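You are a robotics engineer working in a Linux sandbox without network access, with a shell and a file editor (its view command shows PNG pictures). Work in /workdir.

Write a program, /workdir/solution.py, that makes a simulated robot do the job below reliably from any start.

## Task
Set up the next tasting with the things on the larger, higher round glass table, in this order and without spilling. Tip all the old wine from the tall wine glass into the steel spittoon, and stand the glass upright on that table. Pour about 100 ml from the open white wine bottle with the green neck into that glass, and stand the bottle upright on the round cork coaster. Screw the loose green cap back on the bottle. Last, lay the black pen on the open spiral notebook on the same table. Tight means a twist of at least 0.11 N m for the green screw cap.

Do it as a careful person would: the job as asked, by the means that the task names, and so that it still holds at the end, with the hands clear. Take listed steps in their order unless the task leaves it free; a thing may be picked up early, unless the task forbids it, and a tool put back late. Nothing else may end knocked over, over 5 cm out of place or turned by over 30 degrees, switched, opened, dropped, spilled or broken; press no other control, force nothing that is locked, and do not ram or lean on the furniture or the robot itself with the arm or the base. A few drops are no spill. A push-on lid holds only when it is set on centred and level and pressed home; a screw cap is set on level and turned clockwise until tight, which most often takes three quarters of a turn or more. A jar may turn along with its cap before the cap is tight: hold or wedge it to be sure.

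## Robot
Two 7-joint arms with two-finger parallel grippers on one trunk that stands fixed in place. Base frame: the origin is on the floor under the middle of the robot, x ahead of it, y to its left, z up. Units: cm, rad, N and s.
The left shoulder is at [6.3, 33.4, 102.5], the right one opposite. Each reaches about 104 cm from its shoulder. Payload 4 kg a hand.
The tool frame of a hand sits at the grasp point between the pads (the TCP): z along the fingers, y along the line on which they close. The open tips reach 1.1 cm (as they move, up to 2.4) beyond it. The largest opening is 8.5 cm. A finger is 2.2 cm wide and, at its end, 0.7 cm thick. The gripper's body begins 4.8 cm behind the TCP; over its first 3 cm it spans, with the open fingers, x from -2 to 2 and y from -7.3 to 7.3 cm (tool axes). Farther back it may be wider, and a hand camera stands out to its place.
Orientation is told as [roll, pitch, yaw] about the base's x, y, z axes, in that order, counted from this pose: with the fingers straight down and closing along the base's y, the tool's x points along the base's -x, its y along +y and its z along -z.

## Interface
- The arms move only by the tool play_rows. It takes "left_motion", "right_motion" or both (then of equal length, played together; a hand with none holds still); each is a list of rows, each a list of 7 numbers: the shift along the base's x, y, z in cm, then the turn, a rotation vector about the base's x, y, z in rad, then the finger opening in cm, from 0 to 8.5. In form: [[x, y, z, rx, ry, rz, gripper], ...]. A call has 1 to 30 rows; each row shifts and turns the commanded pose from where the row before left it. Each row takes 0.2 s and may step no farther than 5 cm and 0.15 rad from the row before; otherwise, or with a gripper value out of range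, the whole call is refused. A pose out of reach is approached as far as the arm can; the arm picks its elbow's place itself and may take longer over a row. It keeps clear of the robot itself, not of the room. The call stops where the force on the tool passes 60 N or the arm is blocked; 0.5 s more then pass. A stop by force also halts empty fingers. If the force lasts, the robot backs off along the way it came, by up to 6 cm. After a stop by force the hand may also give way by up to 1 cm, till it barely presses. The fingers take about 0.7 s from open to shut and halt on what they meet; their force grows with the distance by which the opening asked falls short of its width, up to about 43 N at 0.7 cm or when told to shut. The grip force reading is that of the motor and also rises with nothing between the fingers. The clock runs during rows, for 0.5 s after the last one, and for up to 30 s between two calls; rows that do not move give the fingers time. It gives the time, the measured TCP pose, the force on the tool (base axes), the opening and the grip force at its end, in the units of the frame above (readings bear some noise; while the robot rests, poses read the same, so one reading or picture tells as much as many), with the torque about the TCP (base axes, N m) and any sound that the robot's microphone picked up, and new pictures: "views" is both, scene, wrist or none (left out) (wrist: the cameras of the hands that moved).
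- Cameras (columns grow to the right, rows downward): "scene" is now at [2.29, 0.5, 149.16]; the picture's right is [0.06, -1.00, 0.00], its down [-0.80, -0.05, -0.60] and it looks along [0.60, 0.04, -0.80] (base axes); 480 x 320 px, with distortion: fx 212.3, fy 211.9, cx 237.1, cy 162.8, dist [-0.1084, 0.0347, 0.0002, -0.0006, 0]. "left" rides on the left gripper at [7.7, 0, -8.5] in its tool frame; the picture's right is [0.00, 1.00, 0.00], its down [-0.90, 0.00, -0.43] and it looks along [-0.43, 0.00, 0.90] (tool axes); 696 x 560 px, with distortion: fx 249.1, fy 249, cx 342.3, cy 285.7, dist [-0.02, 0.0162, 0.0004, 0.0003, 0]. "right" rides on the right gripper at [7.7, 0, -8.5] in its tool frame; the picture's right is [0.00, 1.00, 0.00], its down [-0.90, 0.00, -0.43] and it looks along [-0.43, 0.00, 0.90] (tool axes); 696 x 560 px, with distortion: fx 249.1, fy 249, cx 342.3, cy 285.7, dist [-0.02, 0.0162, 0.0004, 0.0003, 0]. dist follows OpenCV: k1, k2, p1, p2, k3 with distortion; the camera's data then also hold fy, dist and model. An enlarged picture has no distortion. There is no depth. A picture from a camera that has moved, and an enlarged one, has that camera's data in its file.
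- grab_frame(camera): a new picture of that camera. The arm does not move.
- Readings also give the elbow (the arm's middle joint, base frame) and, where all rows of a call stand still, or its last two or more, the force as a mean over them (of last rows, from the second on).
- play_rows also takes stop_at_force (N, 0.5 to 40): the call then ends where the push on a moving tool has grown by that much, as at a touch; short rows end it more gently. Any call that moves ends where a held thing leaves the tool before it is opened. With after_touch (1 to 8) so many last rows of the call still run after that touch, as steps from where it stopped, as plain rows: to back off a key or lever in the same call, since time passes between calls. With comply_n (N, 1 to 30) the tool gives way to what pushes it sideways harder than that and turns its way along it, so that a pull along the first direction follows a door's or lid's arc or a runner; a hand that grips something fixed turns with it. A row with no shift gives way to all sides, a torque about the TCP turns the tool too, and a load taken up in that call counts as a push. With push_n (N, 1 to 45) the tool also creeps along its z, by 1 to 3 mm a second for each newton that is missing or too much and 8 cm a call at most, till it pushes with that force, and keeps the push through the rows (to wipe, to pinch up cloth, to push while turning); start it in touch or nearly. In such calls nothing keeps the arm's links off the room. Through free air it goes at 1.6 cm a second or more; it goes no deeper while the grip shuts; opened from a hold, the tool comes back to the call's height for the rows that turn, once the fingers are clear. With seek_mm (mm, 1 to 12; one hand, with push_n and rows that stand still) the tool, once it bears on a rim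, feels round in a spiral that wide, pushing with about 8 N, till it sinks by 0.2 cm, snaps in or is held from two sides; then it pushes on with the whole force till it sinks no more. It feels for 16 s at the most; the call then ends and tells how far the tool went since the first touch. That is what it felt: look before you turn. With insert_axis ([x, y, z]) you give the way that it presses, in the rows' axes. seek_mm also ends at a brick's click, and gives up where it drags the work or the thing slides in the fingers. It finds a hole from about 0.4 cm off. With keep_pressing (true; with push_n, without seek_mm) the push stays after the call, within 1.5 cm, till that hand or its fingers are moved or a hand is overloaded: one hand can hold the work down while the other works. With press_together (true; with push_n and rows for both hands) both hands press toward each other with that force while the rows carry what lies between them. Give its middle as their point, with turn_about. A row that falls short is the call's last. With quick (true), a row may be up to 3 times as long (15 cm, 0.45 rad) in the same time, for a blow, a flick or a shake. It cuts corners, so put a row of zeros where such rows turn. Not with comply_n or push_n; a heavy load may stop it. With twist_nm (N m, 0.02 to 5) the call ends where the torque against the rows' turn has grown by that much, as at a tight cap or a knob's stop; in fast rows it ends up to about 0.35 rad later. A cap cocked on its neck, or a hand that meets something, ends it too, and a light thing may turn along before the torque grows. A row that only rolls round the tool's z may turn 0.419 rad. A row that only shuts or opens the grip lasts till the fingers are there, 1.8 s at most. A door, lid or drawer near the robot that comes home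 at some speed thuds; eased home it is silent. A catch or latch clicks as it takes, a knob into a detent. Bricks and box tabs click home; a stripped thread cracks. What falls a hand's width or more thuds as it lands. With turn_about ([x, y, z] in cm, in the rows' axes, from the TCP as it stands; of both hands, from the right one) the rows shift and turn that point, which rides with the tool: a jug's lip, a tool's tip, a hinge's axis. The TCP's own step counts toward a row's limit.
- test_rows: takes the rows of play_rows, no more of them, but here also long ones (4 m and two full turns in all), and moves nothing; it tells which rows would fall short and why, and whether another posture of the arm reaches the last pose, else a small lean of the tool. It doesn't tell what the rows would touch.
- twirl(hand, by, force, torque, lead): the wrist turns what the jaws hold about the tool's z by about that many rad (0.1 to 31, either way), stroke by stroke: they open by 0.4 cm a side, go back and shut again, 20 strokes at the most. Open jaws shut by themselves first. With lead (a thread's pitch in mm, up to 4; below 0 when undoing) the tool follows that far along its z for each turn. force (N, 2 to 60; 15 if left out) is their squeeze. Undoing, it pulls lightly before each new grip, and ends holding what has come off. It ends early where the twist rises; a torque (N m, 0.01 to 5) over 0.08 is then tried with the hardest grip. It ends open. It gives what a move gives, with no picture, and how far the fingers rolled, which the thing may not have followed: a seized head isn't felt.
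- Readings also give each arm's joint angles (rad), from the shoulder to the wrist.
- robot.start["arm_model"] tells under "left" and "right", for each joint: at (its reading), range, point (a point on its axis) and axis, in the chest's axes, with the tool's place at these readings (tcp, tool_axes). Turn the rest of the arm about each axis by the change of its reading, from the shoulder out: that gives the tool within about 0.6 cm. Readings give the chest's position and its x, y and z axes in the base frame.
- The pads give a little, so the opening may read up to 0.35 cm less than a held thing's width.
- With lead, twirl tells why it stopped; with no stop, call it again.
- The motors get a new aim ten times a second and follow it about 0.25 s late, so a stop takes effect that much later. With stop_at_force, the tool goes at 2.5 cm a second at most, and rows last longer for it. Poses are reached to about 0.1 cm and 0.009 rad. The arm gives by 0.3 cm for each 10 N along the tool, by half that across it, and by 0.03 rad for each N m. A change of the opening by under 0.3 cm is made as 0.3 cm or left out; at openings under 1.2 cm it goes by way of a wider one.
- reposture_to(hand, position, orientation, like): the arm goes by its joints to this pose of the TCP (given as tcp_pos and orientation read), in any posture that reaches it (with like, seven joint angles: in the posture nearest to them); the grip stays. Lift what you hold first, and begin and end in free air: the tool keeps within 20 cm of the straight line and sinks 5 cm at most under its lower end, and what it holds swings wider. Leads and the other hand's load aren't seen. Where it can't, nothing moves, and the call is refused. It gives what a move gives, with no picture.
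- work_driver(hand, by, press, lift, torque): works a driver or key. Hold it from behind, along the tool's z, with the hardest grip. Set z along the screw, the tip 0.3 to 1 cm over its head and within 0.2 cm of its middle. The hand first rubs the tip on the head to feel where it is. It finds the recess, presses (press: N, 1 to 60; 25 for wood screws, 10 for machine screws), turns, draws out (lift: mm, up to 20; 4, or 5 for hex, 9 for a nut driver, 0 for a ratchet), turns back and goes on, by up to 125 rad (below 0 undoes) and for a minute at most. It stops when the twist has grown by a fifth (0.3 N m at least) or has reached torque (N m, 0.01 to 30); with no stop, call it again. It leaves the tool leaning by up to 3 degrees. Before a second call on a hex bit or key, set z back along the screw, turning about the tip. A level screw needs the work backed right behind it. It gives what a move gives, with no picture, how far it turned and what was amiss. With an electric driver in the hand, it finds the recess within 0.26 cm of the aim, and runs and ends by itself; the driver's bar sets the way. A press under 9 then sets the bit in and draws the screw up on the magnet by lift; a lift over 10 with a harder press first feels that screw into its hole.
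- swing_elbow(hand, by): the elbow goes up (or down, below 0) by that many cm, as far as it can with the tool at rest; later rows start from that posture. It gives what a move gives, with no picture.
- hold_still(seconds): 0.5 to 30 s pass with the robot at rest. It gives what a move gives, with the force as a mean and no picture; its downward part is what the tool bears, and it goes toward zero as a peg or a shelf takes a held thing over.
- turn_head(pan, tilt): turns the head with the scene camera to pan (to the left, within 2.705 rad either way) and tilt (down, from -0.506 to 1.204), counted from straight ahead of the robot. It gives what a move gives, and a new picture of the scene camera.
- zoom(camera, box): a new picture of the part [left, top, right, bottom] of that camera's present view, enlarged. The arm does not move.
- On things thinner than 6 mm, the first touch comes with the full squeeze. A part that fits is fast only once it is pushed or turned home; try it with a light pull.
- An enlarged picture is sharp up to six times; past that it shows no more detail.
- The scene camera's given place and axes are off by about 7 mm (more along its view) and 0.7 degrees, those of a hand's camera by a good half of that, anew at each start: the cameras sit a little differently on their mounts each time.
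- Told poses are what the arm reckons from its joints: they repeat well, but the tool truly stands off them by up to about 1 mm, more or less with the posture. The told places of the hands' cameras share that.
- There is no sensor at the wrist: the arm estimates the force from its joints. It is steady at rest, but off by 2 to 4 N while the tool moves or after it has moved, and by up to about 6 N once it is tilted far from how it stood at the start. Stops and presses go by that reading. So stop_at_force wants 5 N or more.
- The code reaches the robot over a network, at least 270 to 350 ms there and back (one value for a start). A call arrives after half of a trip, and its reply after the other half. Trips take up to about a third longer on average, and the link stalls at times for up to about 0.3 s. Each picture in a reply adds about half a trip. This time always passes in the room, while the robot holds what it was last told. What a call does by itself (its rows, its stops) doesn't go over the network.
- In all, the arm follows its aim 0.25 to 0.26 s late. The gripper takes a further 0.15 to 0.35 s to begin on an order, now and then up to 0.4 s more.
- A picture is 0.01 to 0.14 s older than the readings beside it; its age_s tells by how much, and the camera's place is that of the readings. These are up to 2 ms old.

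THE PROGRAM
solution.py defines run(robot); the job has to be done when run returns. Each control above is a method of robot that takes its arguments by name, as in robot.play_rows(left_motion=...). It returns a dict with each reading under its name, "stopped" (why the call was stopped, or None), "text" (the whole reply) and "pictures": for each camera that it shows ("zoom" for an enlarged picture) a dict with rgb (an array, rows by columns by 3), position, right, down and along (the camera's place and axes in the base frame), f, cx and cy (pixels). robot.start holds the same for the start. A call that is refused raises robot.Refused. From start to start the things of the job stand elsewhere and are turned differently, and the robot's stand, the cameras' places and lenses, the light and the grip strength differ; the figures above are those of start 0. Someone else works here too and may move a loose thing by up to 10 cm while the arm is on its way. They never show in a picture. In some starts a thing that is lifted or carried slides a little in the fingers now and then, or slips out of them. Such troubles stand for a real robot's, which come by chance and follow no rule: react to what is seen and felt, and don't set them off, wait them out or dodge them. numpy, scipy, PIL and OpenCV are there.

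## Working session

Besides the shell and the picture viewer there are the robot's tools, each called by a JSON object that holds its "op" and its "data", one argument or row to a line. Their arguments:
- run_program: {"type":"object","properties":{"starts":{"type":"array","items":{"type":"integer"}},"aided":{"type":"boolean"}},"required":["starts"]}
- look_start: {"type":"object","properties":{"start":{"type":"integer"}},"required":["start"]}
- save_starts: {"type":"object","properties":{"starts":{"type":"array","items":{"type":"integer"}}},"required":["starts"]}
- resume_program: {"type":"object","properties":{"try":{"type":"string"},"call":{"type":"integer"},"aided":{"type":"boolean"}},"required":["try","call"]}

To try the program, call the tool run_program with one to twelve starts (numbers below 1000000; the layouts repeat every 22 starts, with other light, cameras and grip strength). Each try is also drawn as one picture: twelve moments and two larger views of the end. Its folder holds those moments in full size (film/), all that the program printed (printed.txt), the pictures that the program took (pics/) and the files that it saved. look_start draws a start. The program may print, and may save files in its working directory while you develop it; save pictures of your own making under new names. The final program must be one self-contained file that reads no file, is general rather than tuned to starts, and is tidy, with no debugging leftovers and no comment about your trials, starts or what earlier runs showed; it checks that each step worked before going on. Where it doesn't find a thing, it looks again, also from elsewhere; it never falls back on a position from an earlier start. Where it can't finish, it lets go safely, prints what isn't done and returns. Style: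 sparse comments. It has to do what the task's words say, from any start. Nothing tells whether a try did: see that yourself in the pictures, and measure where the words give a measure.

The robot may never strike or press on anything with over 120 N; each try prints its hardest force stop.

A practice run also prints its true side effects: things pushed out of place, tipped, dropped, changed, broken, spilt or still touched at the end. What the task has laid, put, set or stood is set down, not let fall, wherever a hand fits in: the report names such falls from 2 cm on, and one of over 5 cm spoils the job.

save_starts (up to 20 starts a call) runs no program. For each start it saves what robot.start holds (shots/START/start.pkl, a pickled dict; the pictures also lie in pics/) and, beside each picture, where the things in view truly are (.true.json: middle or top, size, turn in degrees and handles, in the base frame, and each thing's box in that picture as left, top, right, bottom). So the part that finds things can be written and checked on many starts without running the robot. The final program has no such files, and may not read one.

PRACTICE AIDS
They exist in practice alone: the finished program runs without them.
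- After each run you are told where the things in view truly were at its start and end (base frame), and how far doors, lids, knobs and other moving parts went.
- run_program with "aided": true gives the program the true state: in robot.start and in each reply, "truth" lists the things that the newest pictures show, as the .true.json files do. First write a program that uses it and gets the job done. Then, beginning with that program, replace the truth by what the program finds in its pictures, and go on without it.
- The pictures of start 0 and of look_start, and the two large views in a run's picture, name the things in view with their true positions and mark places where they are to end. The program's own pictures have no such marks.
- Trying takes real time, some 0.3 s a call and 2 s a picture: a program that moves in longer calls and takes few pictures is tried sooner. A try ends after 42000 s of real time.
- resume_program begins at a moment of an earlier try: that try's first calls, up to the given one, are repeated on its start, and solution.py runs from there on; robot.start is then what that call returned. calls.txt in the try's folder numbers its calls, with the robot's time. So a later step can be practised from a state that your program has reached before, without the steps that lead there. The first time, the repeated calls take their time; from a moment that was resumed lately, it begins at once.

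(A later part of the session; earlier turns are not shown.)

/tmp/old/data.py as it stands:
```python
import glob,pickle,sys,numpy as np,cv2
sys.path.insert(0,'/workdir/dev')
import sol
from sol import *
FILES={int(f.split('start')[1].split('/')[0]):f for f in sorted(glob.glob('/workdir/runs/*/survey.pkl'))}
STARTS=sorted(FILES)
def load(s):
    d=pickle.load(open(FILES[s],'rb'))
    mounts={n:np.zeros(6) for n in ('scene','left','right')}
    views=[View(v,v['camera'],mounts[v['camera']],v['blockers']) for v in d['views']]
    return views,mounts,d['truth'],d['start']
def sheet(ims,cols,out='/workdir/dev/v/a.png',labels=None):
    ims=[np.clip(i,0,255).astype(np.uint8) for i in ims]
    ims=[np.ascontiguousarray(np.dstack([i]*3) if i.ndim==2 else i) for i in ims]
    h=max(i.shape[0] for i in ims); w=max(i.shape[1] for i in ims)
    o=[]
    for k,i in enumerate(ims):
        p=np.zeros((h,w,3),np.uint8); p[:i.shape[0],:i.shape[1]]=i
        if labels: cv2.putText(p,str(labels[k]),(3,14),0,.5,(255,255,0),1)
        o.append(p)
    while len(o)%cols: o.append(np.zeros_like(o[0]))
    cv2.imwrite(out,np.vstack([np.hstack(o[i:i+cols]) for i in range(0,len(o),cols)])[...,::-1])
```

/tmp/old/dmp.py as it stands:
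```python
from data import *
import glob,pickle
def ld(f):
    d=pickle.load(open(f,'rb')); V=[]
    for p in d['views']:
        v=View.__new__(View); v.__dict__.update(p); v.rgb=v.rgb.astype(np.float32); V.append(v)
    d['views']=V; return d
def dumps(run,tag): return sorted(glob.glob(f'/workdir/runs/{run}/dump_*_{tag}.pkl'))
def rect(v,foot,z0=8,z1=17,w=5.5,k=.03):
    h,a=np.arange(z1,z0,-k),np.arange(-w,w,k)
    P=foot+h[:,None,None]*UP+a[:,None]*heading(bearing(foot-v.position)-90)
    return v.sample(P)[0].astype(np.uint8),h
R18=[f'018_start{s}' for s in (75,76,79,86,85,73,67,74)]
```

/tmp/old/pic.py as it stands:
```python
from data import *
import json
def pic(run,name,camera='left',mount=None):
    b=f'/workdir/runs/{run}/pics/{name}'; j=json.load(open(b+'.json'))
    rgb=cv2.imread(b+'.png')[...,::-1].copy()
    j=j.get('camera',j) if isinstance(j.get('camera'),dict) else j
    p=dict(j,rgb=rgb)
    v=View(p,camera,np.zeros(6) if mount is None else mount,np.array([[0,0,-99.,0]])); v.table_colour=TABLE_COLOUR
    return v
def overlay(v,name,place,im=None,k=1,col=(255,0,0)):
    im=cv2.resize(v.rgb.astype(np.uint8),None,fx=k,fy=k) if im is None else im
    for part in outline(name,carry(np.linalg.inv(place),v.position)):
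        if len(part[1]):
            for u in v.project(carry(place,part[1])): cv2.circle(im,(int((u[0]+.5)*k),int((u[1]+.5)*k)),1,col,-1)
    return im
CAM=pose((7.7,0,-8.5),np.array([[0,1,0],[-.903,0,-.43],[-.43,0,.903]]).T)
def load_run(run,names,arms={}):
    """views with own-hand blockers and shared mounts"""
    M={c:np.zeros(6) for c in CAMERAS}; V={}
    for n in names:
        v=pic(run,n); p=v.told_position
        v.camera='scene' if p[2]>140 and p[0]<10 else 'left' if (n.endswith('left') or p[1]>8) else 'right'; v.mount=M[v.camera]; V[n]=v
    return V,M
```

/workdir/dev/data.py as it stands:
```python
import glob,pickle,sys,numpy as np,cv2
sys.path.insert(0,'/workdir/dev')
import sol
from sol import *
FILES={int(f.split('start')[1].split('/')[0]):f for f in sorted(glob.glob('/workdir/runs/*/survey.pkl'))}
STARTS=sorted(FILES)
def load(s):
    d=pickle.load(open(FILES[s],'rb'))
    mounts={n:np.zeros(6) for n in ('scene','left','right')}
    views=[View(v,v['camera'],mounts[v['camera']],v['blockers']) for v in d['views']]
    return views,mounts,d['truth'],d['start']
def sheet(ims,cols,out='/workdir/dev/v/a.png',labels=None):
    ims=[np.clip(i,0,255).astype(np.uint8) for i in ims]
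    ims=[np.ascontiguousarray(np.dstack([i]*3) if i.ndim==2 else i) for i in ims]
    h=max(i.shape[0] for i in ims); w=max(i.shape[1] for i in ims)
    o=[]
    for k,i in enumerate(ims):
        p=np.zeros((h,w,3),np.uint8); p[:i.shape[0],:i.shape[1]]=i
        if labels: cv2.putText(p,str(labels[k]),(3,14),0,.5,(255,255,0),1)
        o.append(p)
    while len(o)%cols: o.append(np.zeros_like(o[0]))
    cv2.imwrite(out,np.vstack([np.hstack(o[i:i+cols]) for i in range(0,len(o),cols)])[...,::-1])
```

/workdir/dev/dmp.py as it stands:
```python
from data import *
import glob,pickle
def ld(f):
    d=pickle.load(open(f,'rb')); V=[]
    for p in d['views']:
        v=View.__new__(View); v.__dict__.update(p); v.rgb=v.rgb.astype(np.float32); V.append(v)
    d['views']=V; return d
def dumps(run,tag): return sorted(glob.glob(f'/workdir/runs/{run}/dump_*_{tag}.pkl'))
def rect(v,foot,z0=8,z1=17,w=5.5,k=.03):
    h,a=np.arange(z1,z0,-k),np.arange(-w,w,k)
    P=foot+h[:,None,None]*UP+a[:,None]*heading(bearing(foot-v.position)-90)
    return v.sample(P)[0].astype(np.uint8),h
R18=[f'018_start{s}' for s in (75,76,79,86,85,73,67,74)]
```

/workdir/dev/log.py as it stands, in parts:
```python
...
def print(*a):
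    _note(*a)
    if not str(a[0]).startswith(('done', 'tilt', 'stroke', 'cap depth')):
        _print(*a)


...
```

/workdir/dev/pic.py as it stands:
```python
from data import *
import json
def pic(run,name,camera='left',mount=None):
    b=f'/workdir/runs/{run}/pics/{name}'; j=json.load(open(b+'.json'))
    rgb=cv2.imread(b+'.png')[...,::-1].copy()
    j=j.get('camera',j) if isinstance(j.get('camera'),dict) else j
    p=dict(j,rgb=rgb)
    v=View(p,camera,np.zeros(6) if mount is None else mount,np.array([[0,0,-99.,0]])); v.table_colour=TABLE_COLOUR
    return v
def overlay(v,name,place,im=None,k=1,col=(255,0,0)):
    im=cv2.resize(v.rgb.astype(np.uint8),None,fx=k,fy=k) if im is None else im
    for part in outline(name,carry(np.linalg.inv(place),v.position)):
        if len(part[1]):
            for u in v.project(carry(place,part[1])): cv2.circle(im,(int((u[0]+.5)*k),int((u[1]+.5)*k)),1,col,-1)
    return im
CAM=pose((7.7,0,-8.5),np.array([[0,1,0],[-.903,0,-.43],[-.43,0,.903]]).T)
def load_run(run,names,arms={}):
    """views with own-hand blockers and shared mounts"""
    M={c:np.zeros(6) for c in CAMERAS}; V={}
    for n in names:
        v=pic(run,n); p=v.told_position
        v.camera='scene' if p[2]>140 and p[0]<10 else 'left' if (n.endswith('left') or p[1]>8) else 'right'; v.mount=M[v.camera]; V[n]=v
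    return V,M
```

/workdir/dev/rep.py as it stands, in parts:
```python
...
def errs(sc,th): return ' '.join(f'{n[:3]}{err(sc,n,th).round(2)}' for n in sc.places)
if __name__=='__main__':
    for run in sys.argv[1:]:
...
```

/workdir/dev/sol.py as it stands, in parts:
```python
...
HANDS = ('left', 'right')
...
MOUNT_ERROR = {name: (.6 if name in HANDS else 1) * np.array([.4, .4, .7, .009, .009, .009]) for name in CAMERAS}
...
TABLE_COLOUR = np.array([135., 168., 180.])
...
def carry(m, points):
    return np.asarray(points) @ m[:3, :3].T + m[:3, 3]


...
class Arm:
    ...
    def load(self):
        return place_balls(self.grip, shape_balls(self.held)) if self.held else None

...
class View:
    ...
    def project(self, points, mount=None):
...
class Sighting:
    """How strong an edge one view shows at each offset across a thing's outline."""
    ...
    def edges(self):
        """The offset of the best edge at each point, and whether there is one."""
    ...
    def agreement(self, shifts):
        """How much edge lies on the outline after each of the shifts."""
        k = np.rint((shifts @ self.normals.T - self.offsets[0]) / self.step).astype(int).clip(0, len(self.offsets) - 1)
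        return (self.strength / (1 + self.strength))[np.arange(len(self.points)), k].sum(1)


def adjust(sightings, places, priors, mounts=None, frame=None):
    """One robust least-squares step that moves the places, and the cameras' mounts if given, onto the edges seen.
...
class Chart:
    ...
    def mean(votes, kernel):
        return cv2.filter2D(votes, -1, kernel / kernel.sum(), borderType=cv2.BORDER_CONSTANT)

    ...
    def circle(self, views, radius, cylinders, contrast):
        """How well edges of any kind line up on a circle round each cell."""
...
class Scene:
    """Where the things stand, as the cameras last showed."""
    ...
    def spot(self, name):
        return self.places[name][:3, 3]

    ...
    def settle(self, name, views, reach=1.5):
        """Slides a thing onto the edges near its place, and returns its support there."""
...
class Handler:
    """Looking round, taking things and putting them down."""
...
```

View /workdir/dev/v/a.png

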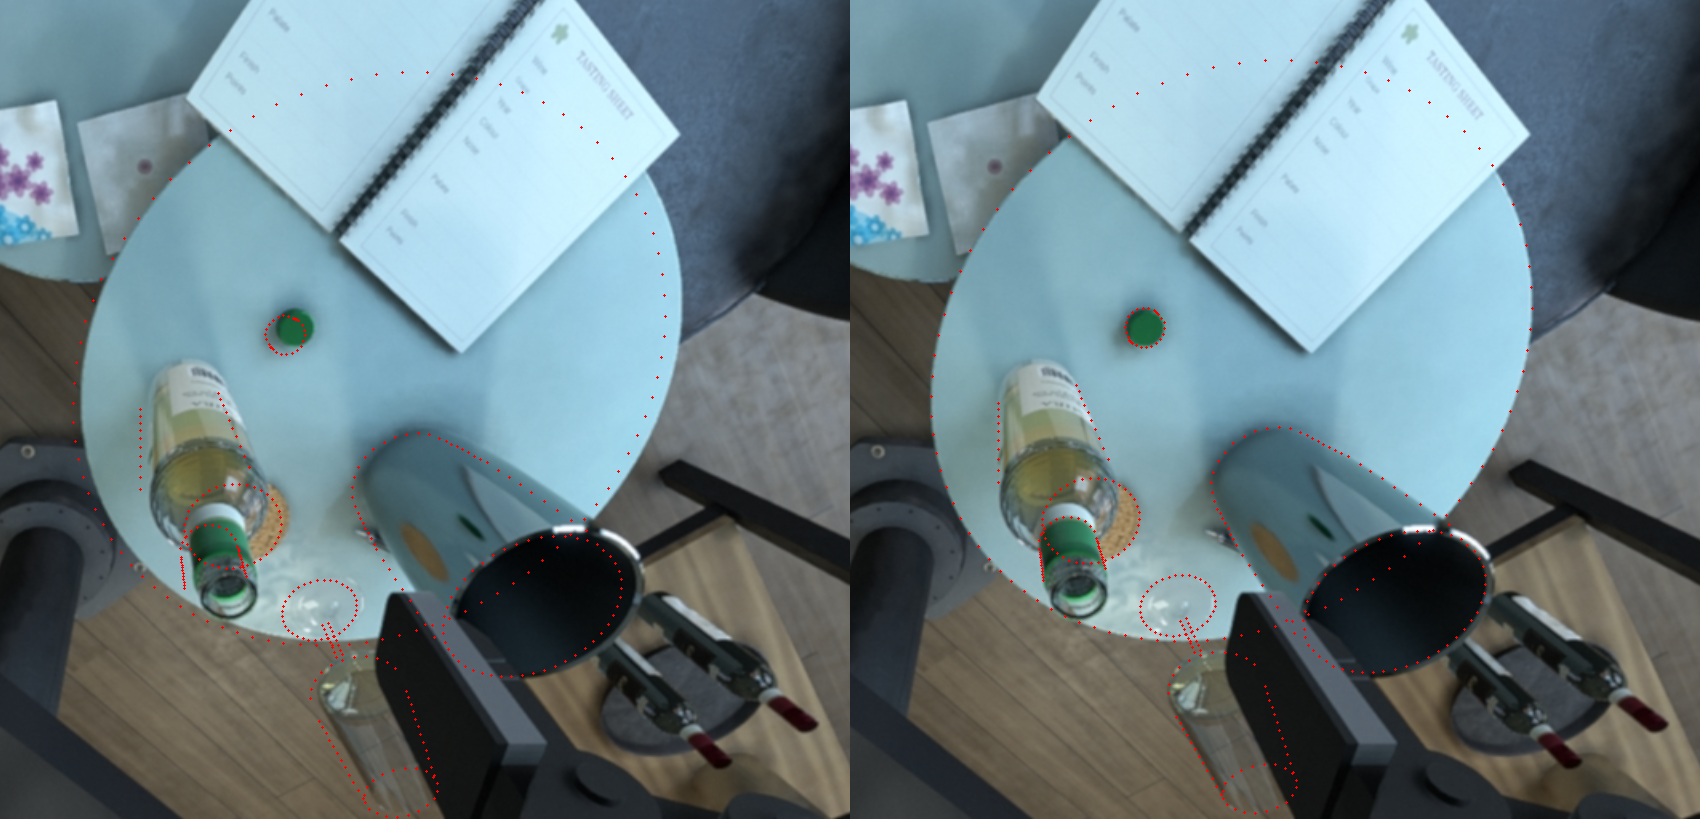

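```bash
cd /workdir/dev; cat > z5.py <<'E'
from dmp import *
from pic import overlay
import types
ims=[];lab=[]
for f in dumps('022_start109','glass')[:8]:
    d=ld(f); sc=Scene(types.SimpleNamespace(mounts={})); sc.places=dict(d['places']); V=d['views']; p=sc.places['glass']
    o=f[-14:-10]+f' {p[:3,3].round(1)}'
    for v in V:
        sc.places['glass']=p; s=sc.settle('glass',[v],1.2); o+=f' | {v.camera} {s[0]:.2f} {s[1]} {(sc.spot("glass")-p[:3,3])[:2].round(2)}'
    sc.places['glass']=p; s=sc.settle('glass',V,1.2); print(o,f' ALL {s[0]:.2f}',(sc.spot("glass")-p[:3,3])[:2].round(2))
    if f[-13:-10] in ('002','006','007'):
        for v in V: ims.append(cv2.resize(overlay(v,'glass',sc.places['glass'] if f[-13:-10]!='002' else p,None,1),None,fx=560/v.rgb.shape[0] if v.camera!='scene' else 1.45,fy=560/v.rgb.shape[0] if v.camera!='scene' else 1.45)); lab.append(f[-13:-10]+v.camera)
sheet(ims,3,labels=lab)
E
python3 z5.py
```

```text
_001 [49.8 -6.2 66. ] | right 0.45 71 [0.33 0.14] | scene 0.56 107 [ 0.   -0.09]  ALL 0.52 [ 0.12 -0.12]
_002 [ 69.9 -16.   81. ] | right 0.43 23 [ 0.21 -0.06] | scene 0.73 60 [-0.22 -0.39]  ALL 0.65 [-0.13 -0.41]
_003 [ 71.3 -15.7  81.9] | scene 0.44 66 [0.01 0.  ] | left 0.19 81 [-1.13 -0.92] | right 0.56 16 [-0.03  0.17]  ALL 0.34 [ 0.04 -0.01]
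_004 [ 69.8 -16.1  80.3] | right 0.41 22 [ 0.99 -0.23] | scene 0.63 62 [0.07 0.07]  ALL 0.52 [0.07 0.08]
_005 [ 70.1 -16.   80.6] | right 0.43 23 [ 0.97 -0.21] | scene 0.63 62 [0.04 0.12]  ALL 0.53 [-0.07  0.17]
_006 [50.6 -5.6 66. ] | scene 0.46 104 [-1.03 -1.01] | left 0.41 80 [-0.21 -0.23] | right 0.26 69 [-0.77  0.27]  ALL 0.31 [-0.36  0.04]
_007 [51.  -5.5 66. ] | scene 0.36 107 [-1.2  -0.57] | left 0.43 82 [-1.   -0.41] | right 0.32 106 [-1.22  0.06]  ALL 0.31 [-0.92 -0.46]
_008 [50.   9.1 66.6] | scene 0.33 108 [-0.09  0.03] | left 0.36 107 [0.11 0.  ] | right 0.29 106 [-0.93  0.58]  ALL 0.30 [-0.    0.07]
```

View /workdir/dev/v/a.png

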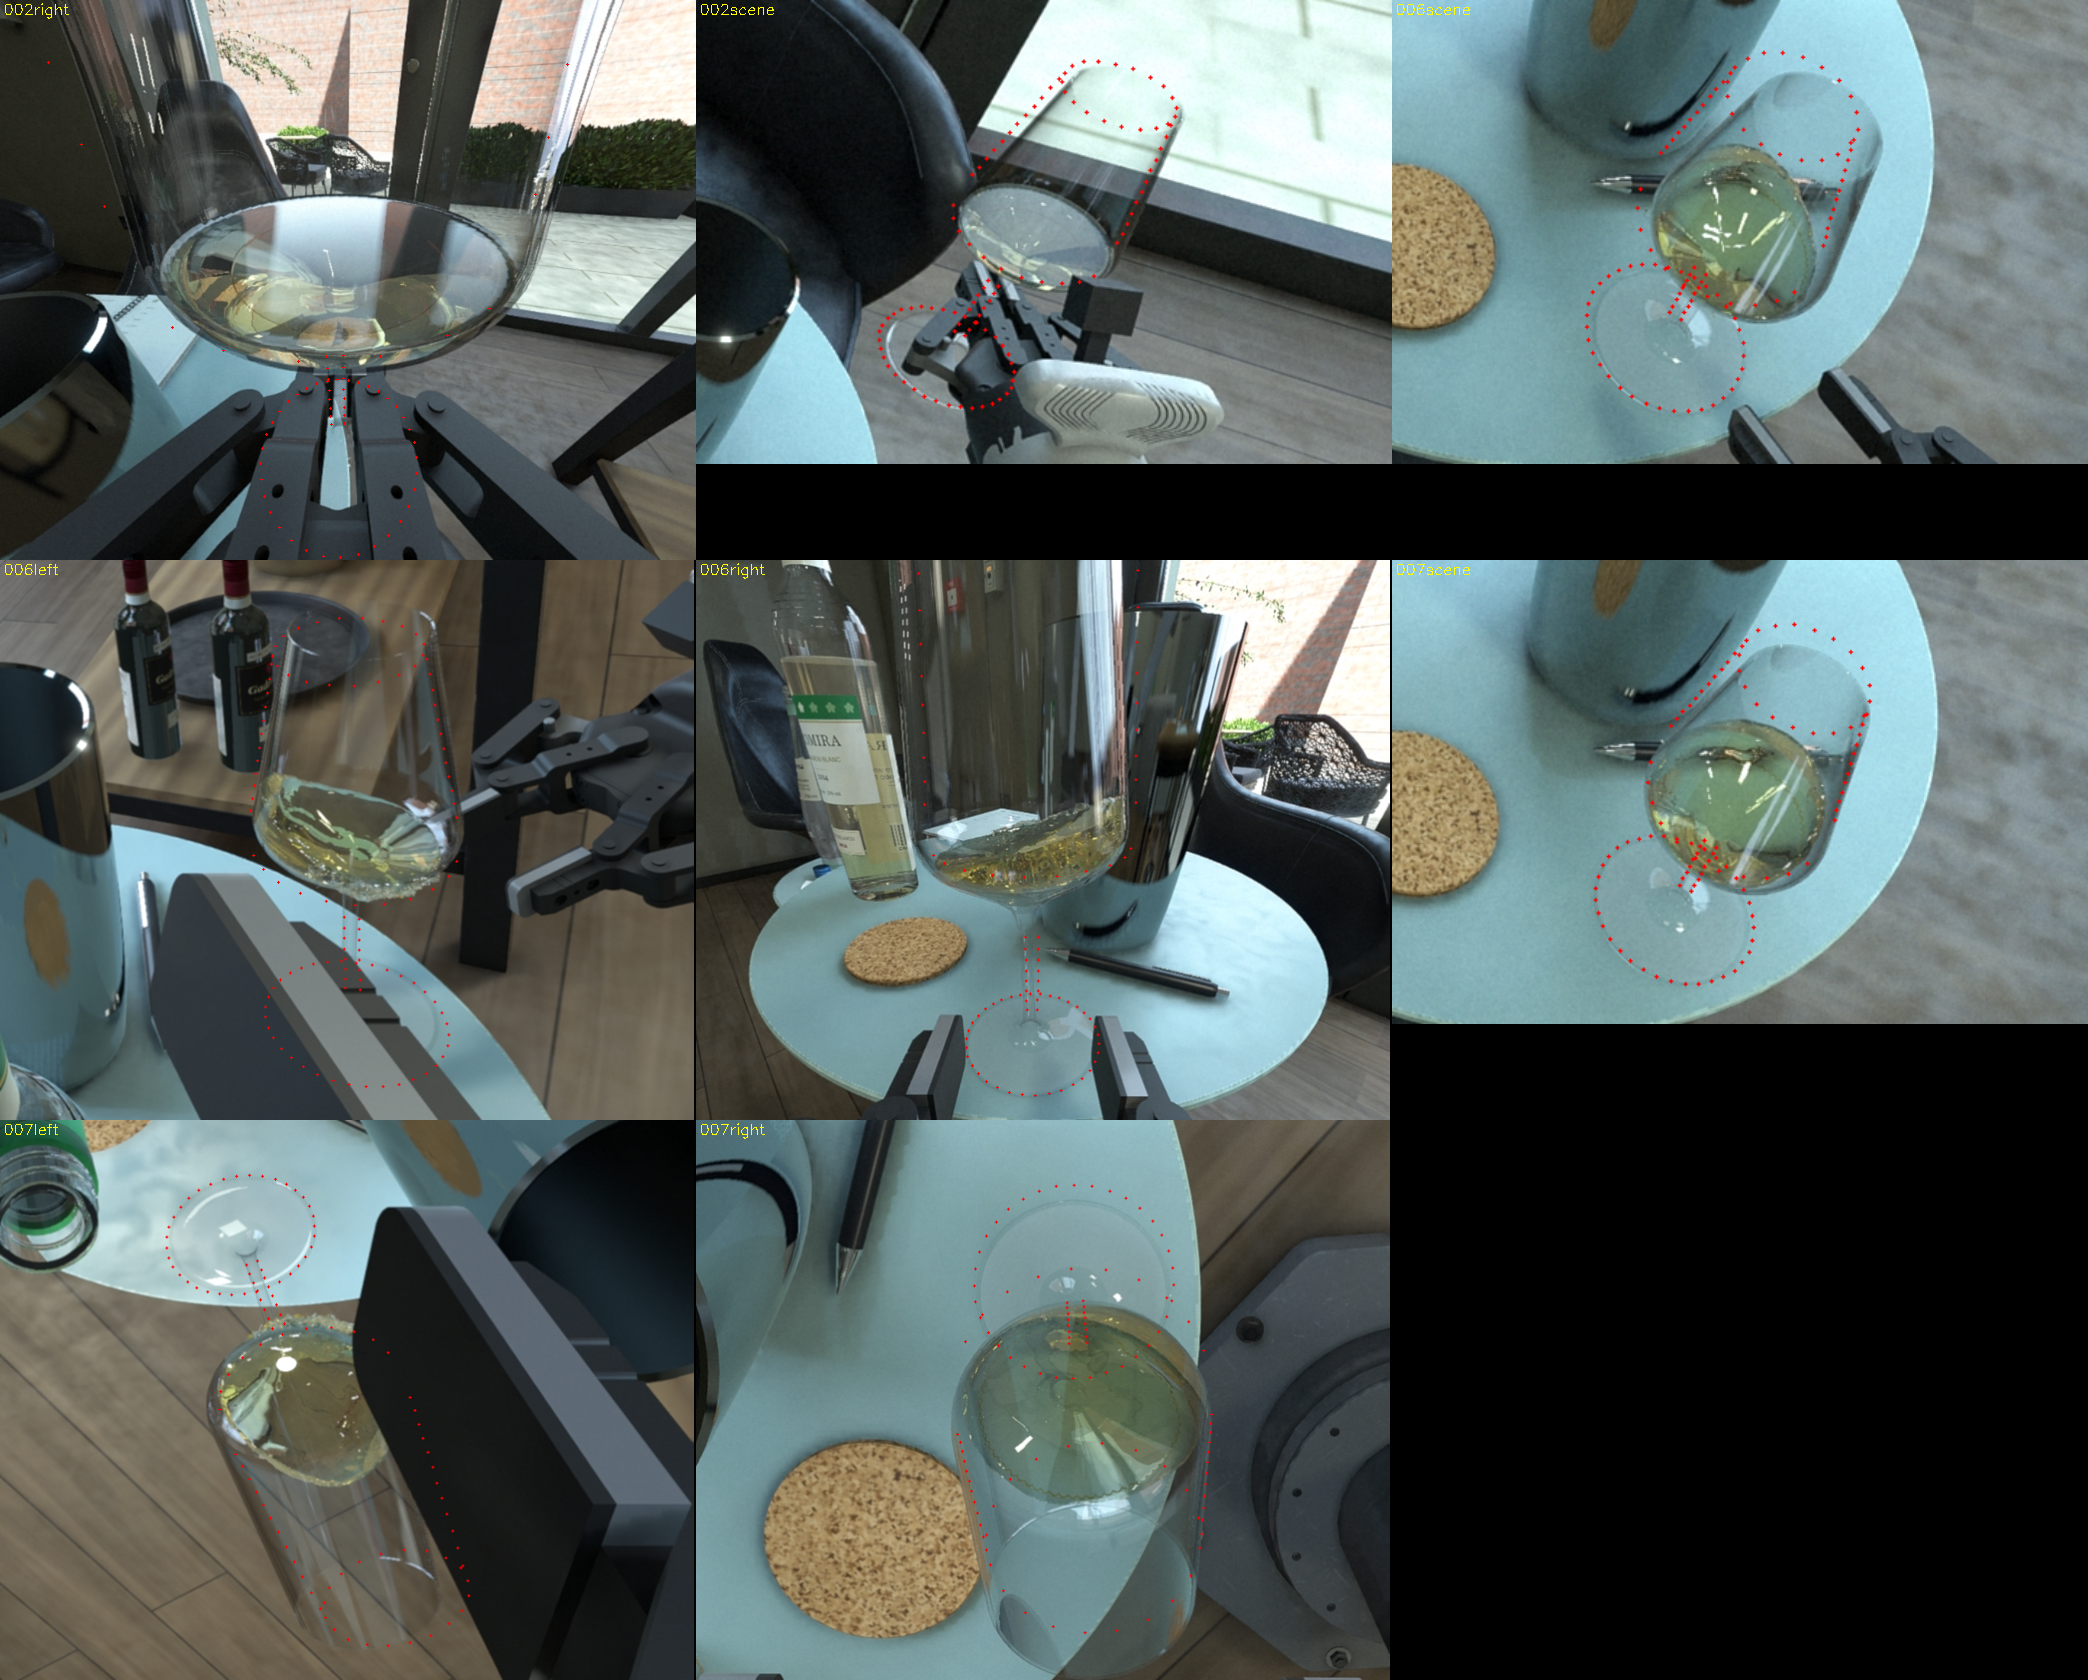

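```bash
cd /workdir/dev; cat > f1.py <<'E'
from rep import *
ims=[]
for s,c in ((109,'right'),(3,'left'),(8,'right'),(14,'left')):
    st=pickle.load(open(f'/workdir/shots/{s}/start.pkl','rb')); job=Handler(types.SimpleNamespace(start=st))
    v=job.cameras.wide[c]; T=job.arms[c].pose; k=2.6
    im=cv2.resize(np.clip(255*(v.rgb/255)**.6,0,255).astype(np.uint8),None,fx=k,fy=k,interpolation=cv2.INTER_CUBIC)
    for sg in (-1,1):
        for x in (-1.1,1.1):
            for y in (4.25,4.95):
                for z in (1.1,-2.65):
                    u=v.project(carry(T,(x,sg*y,z))); cv2.circle(im,(int((u[0]+.5)*k),int((u[1]+.5)*k)),3,(255,0,0),-1)
    ims.append(im[int(290*k):int(500*k),int(130*k):int(555*k)])
sheet(ims,2)
E
python3 f1.py
```

```text
(no output)
```

View /workdir/dev/v/a.png

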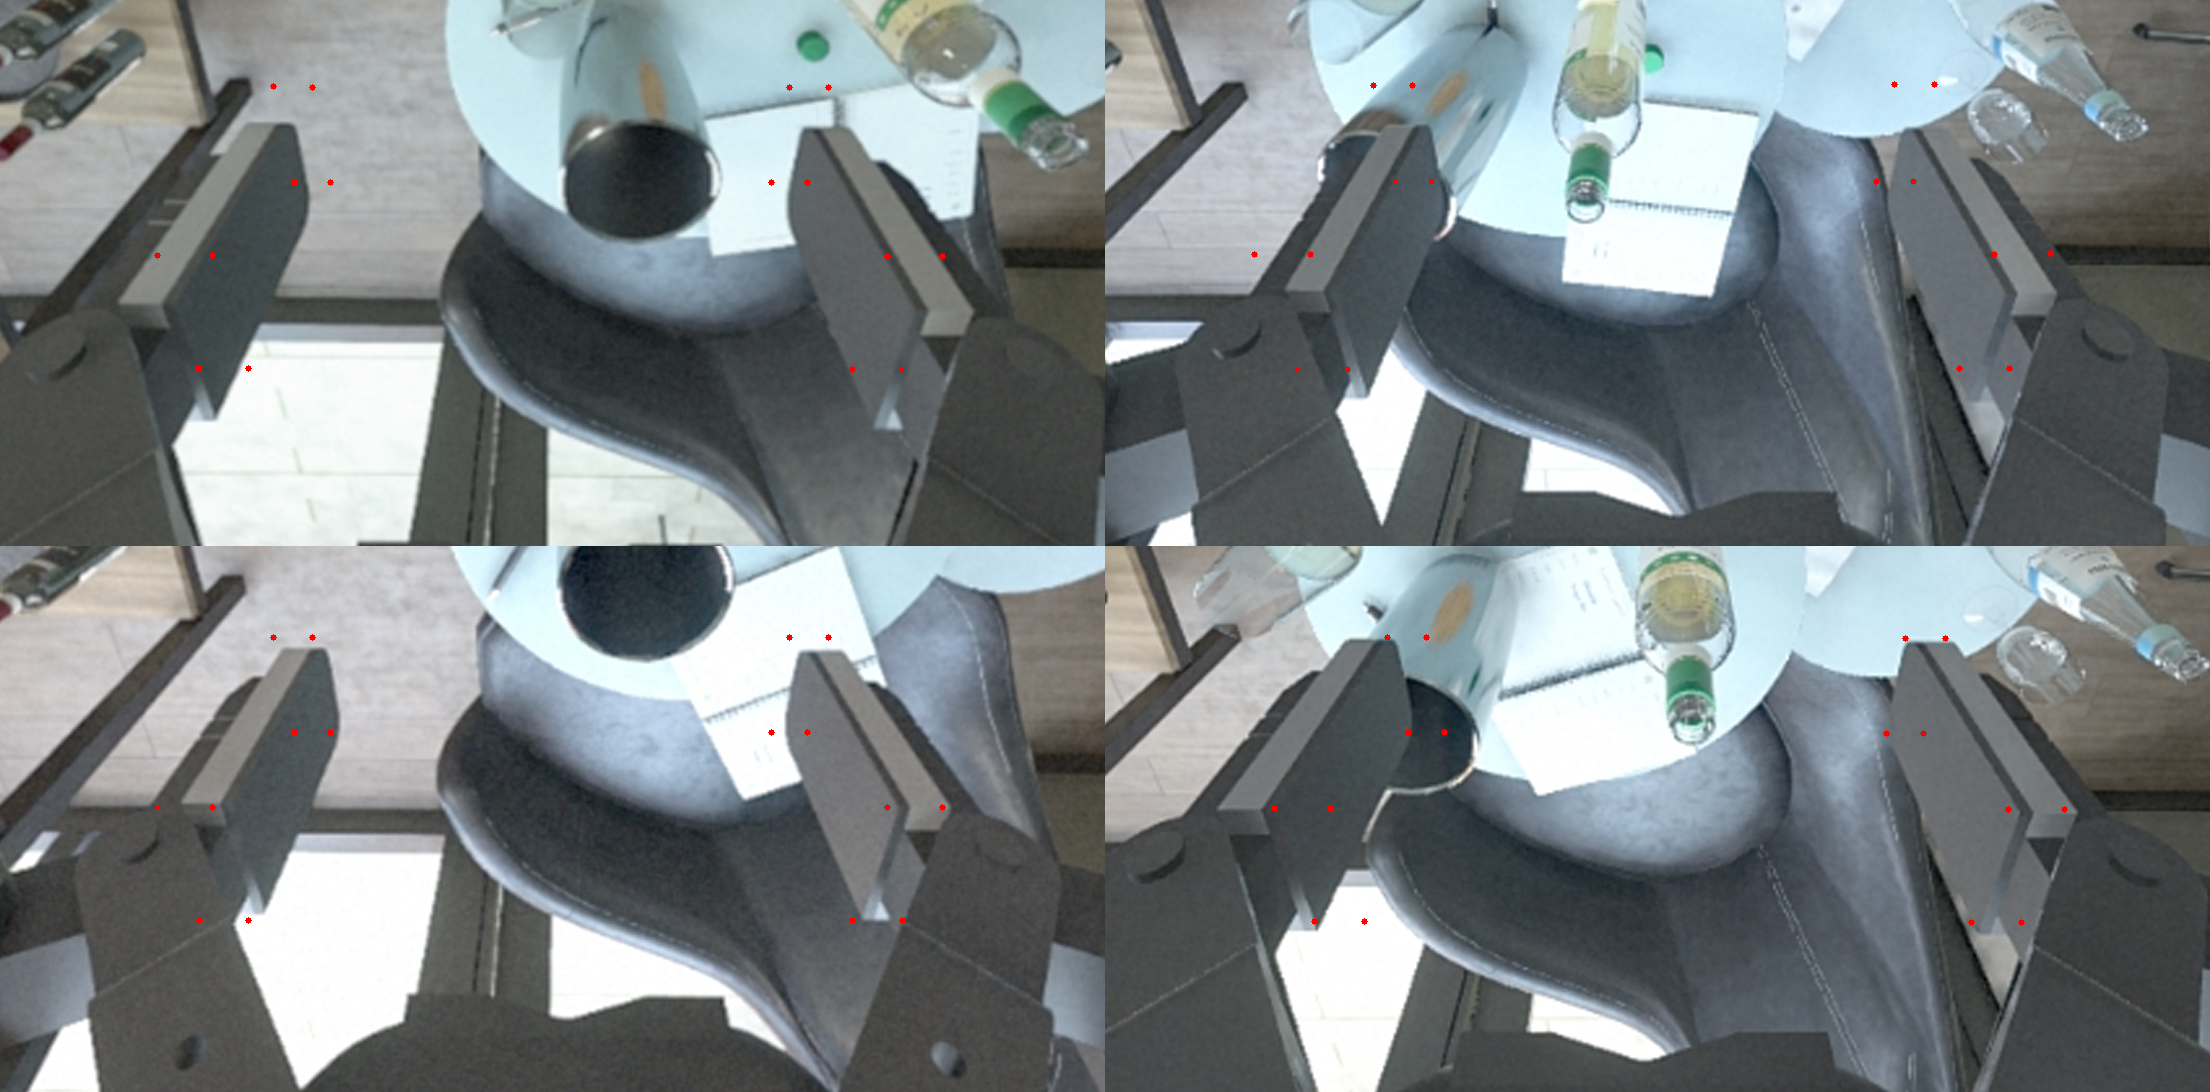

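```bash
cd /workdir/dev; cp -r src src_bak_022; cat > f2.py <<'E'
from rep import *
import os
G=dict(yi=4.42,yo=5.0,zr=-2.7,zt=1.1,xl=-1.1,xt=1.1)
def finger_outline(name,eye):
    def line(mark,a,b,out,n): return mark,np.linspace(a,b,n),np.tile(out,(n,1)),np.tile(b-a,(n,1))
    g=types.SimpleNamespace(**G)
    L=[(bright,(g.xt,g.yi,-2.4),(g.xt,g.yi,.3),(0,-1,0),10),(bright,(g.xt,g.yo,-2.4),(g.xt,g.yo,-.6),(0,1,0),8),
       (bright,(g.xt,4.55,g.zr),(g.xt,4.9,g.zr),(0,0,-1),5),(None,(g.xl,4.25,-2.2),(g.xl,4.25,.3),(-1,0,0),8),
       (None,(-.5,4.25,g.zt),(.5,4.25,g.zt),(0,0,1),5)]
    return [line(m,np.multiply(a,s),np.multiply(b,s),np.multiply(o,s),n) for m,a,b,o,n in L for s in ((1,1,1),(1,-1,1))]
sol.outline=finger_outline
D=[]
for s in sorted(map(int,os.listdir('/workdir/shots'))):
    st=pickle.load(open(f'/workdir/shots/{s}/start.pkl','rb')); job=Handler(types.SimpleNamespace(start=st))
    for c in HANDS:
        v=job.cameras.wide[c]; v.blockers=np.zeros((0,4)); v.table_colour=TABLE_COLOUR/2; D.append((s,c,v,job.arms[c].pose))
def fit(v,T,coarse=True):
    if coarse:
      v.mount[:]=0
      for reach,cell in ((1.3,.1),(.4,.04)):
        g=np.arange(-reach,reach+.01,cell); sh=np.stack(np.meshgrid(g*.75,g*.75,g),-1).reshape(-1,3)
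        sc=Sighting(v,'fingers',T,reach*1.2,()).agreement(sh@v.told_axes)-.3*(((v.mount[:3]-sh)/MOUNT_ERROR['left'][:3])**2).sum(1)
        v.mount[:3]-=sh[sc.argmax()]
    for r in (.2,.15,.12):
        adjust([Sighting(v,'fingers',T,r,())],{'fingers':T},{'fingers':(T,np.zeros(6))},{v.camera:v.mount})
    s=Sighting(v,'fingers',T,.15,()); o,f=s.edges(); return s,o,f
if __name__=='__main__':
  for it in range(4):
    R=[fit(v,T) for _,_,v,T in D]; M=np.array([v.mount for _,_,v,_ in D])
    res=[np.concatenate([o[f&(s.part//2==k)] for s,o,f in R]) for k in range(5)]
    print({k:round(x,3) for k,x in G.items()}); print(' res',[(round(np.median(r),3),round(r.std(),3),len(r)) for r in res]); print(' mean',M.mean(0).round(3),'sd',M.std(0).round(3))
    G['yi']-=np.median(res[0])*1.1; G['yo']+=np.median(res[1])*1.1; G['zr']-=np.median(res[2])*1.3; G['zt']+=np.median(res[4])*1.3
  sup=np.array([(f&(abs(o)<.04)).mean() for s,o,f in R]); print(np.sort(sup).round(2))
  ims=[]
  for i in np.argsort(sup)[:6]:
    _,_,v,T=D[i]; k=2.4; im=cv2.resize(np.clip(255*(v.rgb/255)**.6,0,255).astype(np.uint8),None,fx=k,fy=k,interpolation=cv2.INTER_CUBIC)
    for u in v.project(R[i][0].points): cv2.circle(im,(int((u[0]+.5)*k),int((u[1]+.5)*k)),2,(255,0,0),-1)
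    ims.append(im[int(305*k):int(475*k),int(140*k):int(545*k)])
  sheet(ims,2)
E
time python3 f2.py
```

```text
{'yi': 4.42, 'yo': 5.0, 'zr': -2.7, 'zt': 1.1, 'xl': -1.1, 'xt': 1.1}
 res [(np.float64(-0.007), np.float64(0.01), 1439), (np.float64(-0.045), np.float64(0.011), 1138), (np.float64(-0.013), np.float64(0.037), 607), (np.float64(-0.02), np.float64(0.026), 1078), (np.float64(-0.022), np.float64(0.024), 641)]
 mean [ 0.015 -0.017 -0.022  0.    -0.    -0.001] sd [0.266 0.23  0.446 0.001 0.002 0.001]
{'yi': np.float64(4.427), 'yo': np.float64(4.951), 'zr': np.float64(-2.684), 'zt': np.float64(1.071), 'xl': -1.1, 'xt': 1.1}
 res [(np.float64(0.002), np.float64(0.007), 1439), (np.float64(-0.009), np.float64(0.006), 1152), (np.float64(-0.007), np.float64(0.034), 621), (np.float64(-0.018), np.float64(0.027), 1080), (np.float64(-0.012), np.float64(0.022), 679)]
 mean [ 0.012 -0.01  -0.02   0.     0.    -0.001] sd [0.267 0.232 0.446 0.001 0.002 0.002]
{'yi': np.float64(4.425), 'yo': np.float64(4.941), 'zr': np.float64(-2.674), 'zt': np.float64(1.056), 'xl': -1.1, 'xt': 1.1}
 res [(np.float64(0.003), np.float64(0.007), 1439), (np.float64(-0.004), np.float64(0.006), 1152), (np.float64(-0.003), np.float64(0.034), 640), (np.float64(-0.016), np.float64(0.026), 1075), (np.float64(-0.004), np.float64(0.019), 678)]
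 mean [ 0.013 -0.011 -0.006  0.     0.    -0.001] sd [0.267 0.235 0.451 0.001 0.002 0.002]
{'yi': np.float64(4.421), 'yo': np.float64(4.936), 'zr': np.float64(-2.67), 'zt': np.float64(1.051), 'xl': -1.1, 'xt': 1.1}
 res [(np.float64(0.003), np.float64(0.007), 1438), (np.float64(-0.003), np.float64(0.006), 1152), (np.float64(-0.001), np.float64(0.03), 632), (np.float64(-0.015), np.float64(0.025), 1082), (np.float64(-0.0), np.float64(0.019), 676)]
 mean [ 0.013 -0.01   0.    -0.     0.    -0.001] sd [0.266 0.235 0.45  0.001 0.002 0.002]
[0.51 0.83 0.85 0.86 0.86 0.86 0.88 0.88 0.88 0.89 0.89 0.89 0.9  0.9
 0.9  0.9  0.9  0.9  0.92 0.92 0.92 0.92 0.92 0.92 0.92 0.92 0.92 0.92
 0.93 0.93 0.93 0.93 0.93 0.93 0.93 0.93 0.93 0.94 0.94 0.94 0.94 0.94
 0.94 0.94 0.94 0.94 0.94 0.94 0.94 0.96 0.96 0.96 0.96 0.96 0.96 0.96
 0.96 0.96 0.96 0.97 0.97 0.97 0.97 0.97 0.97 0.99 0.99 0.99 0.99 0.99
 1.   1.  ]
real	0m9.198s
user	0m15.786s
sys	0m1.285s
```

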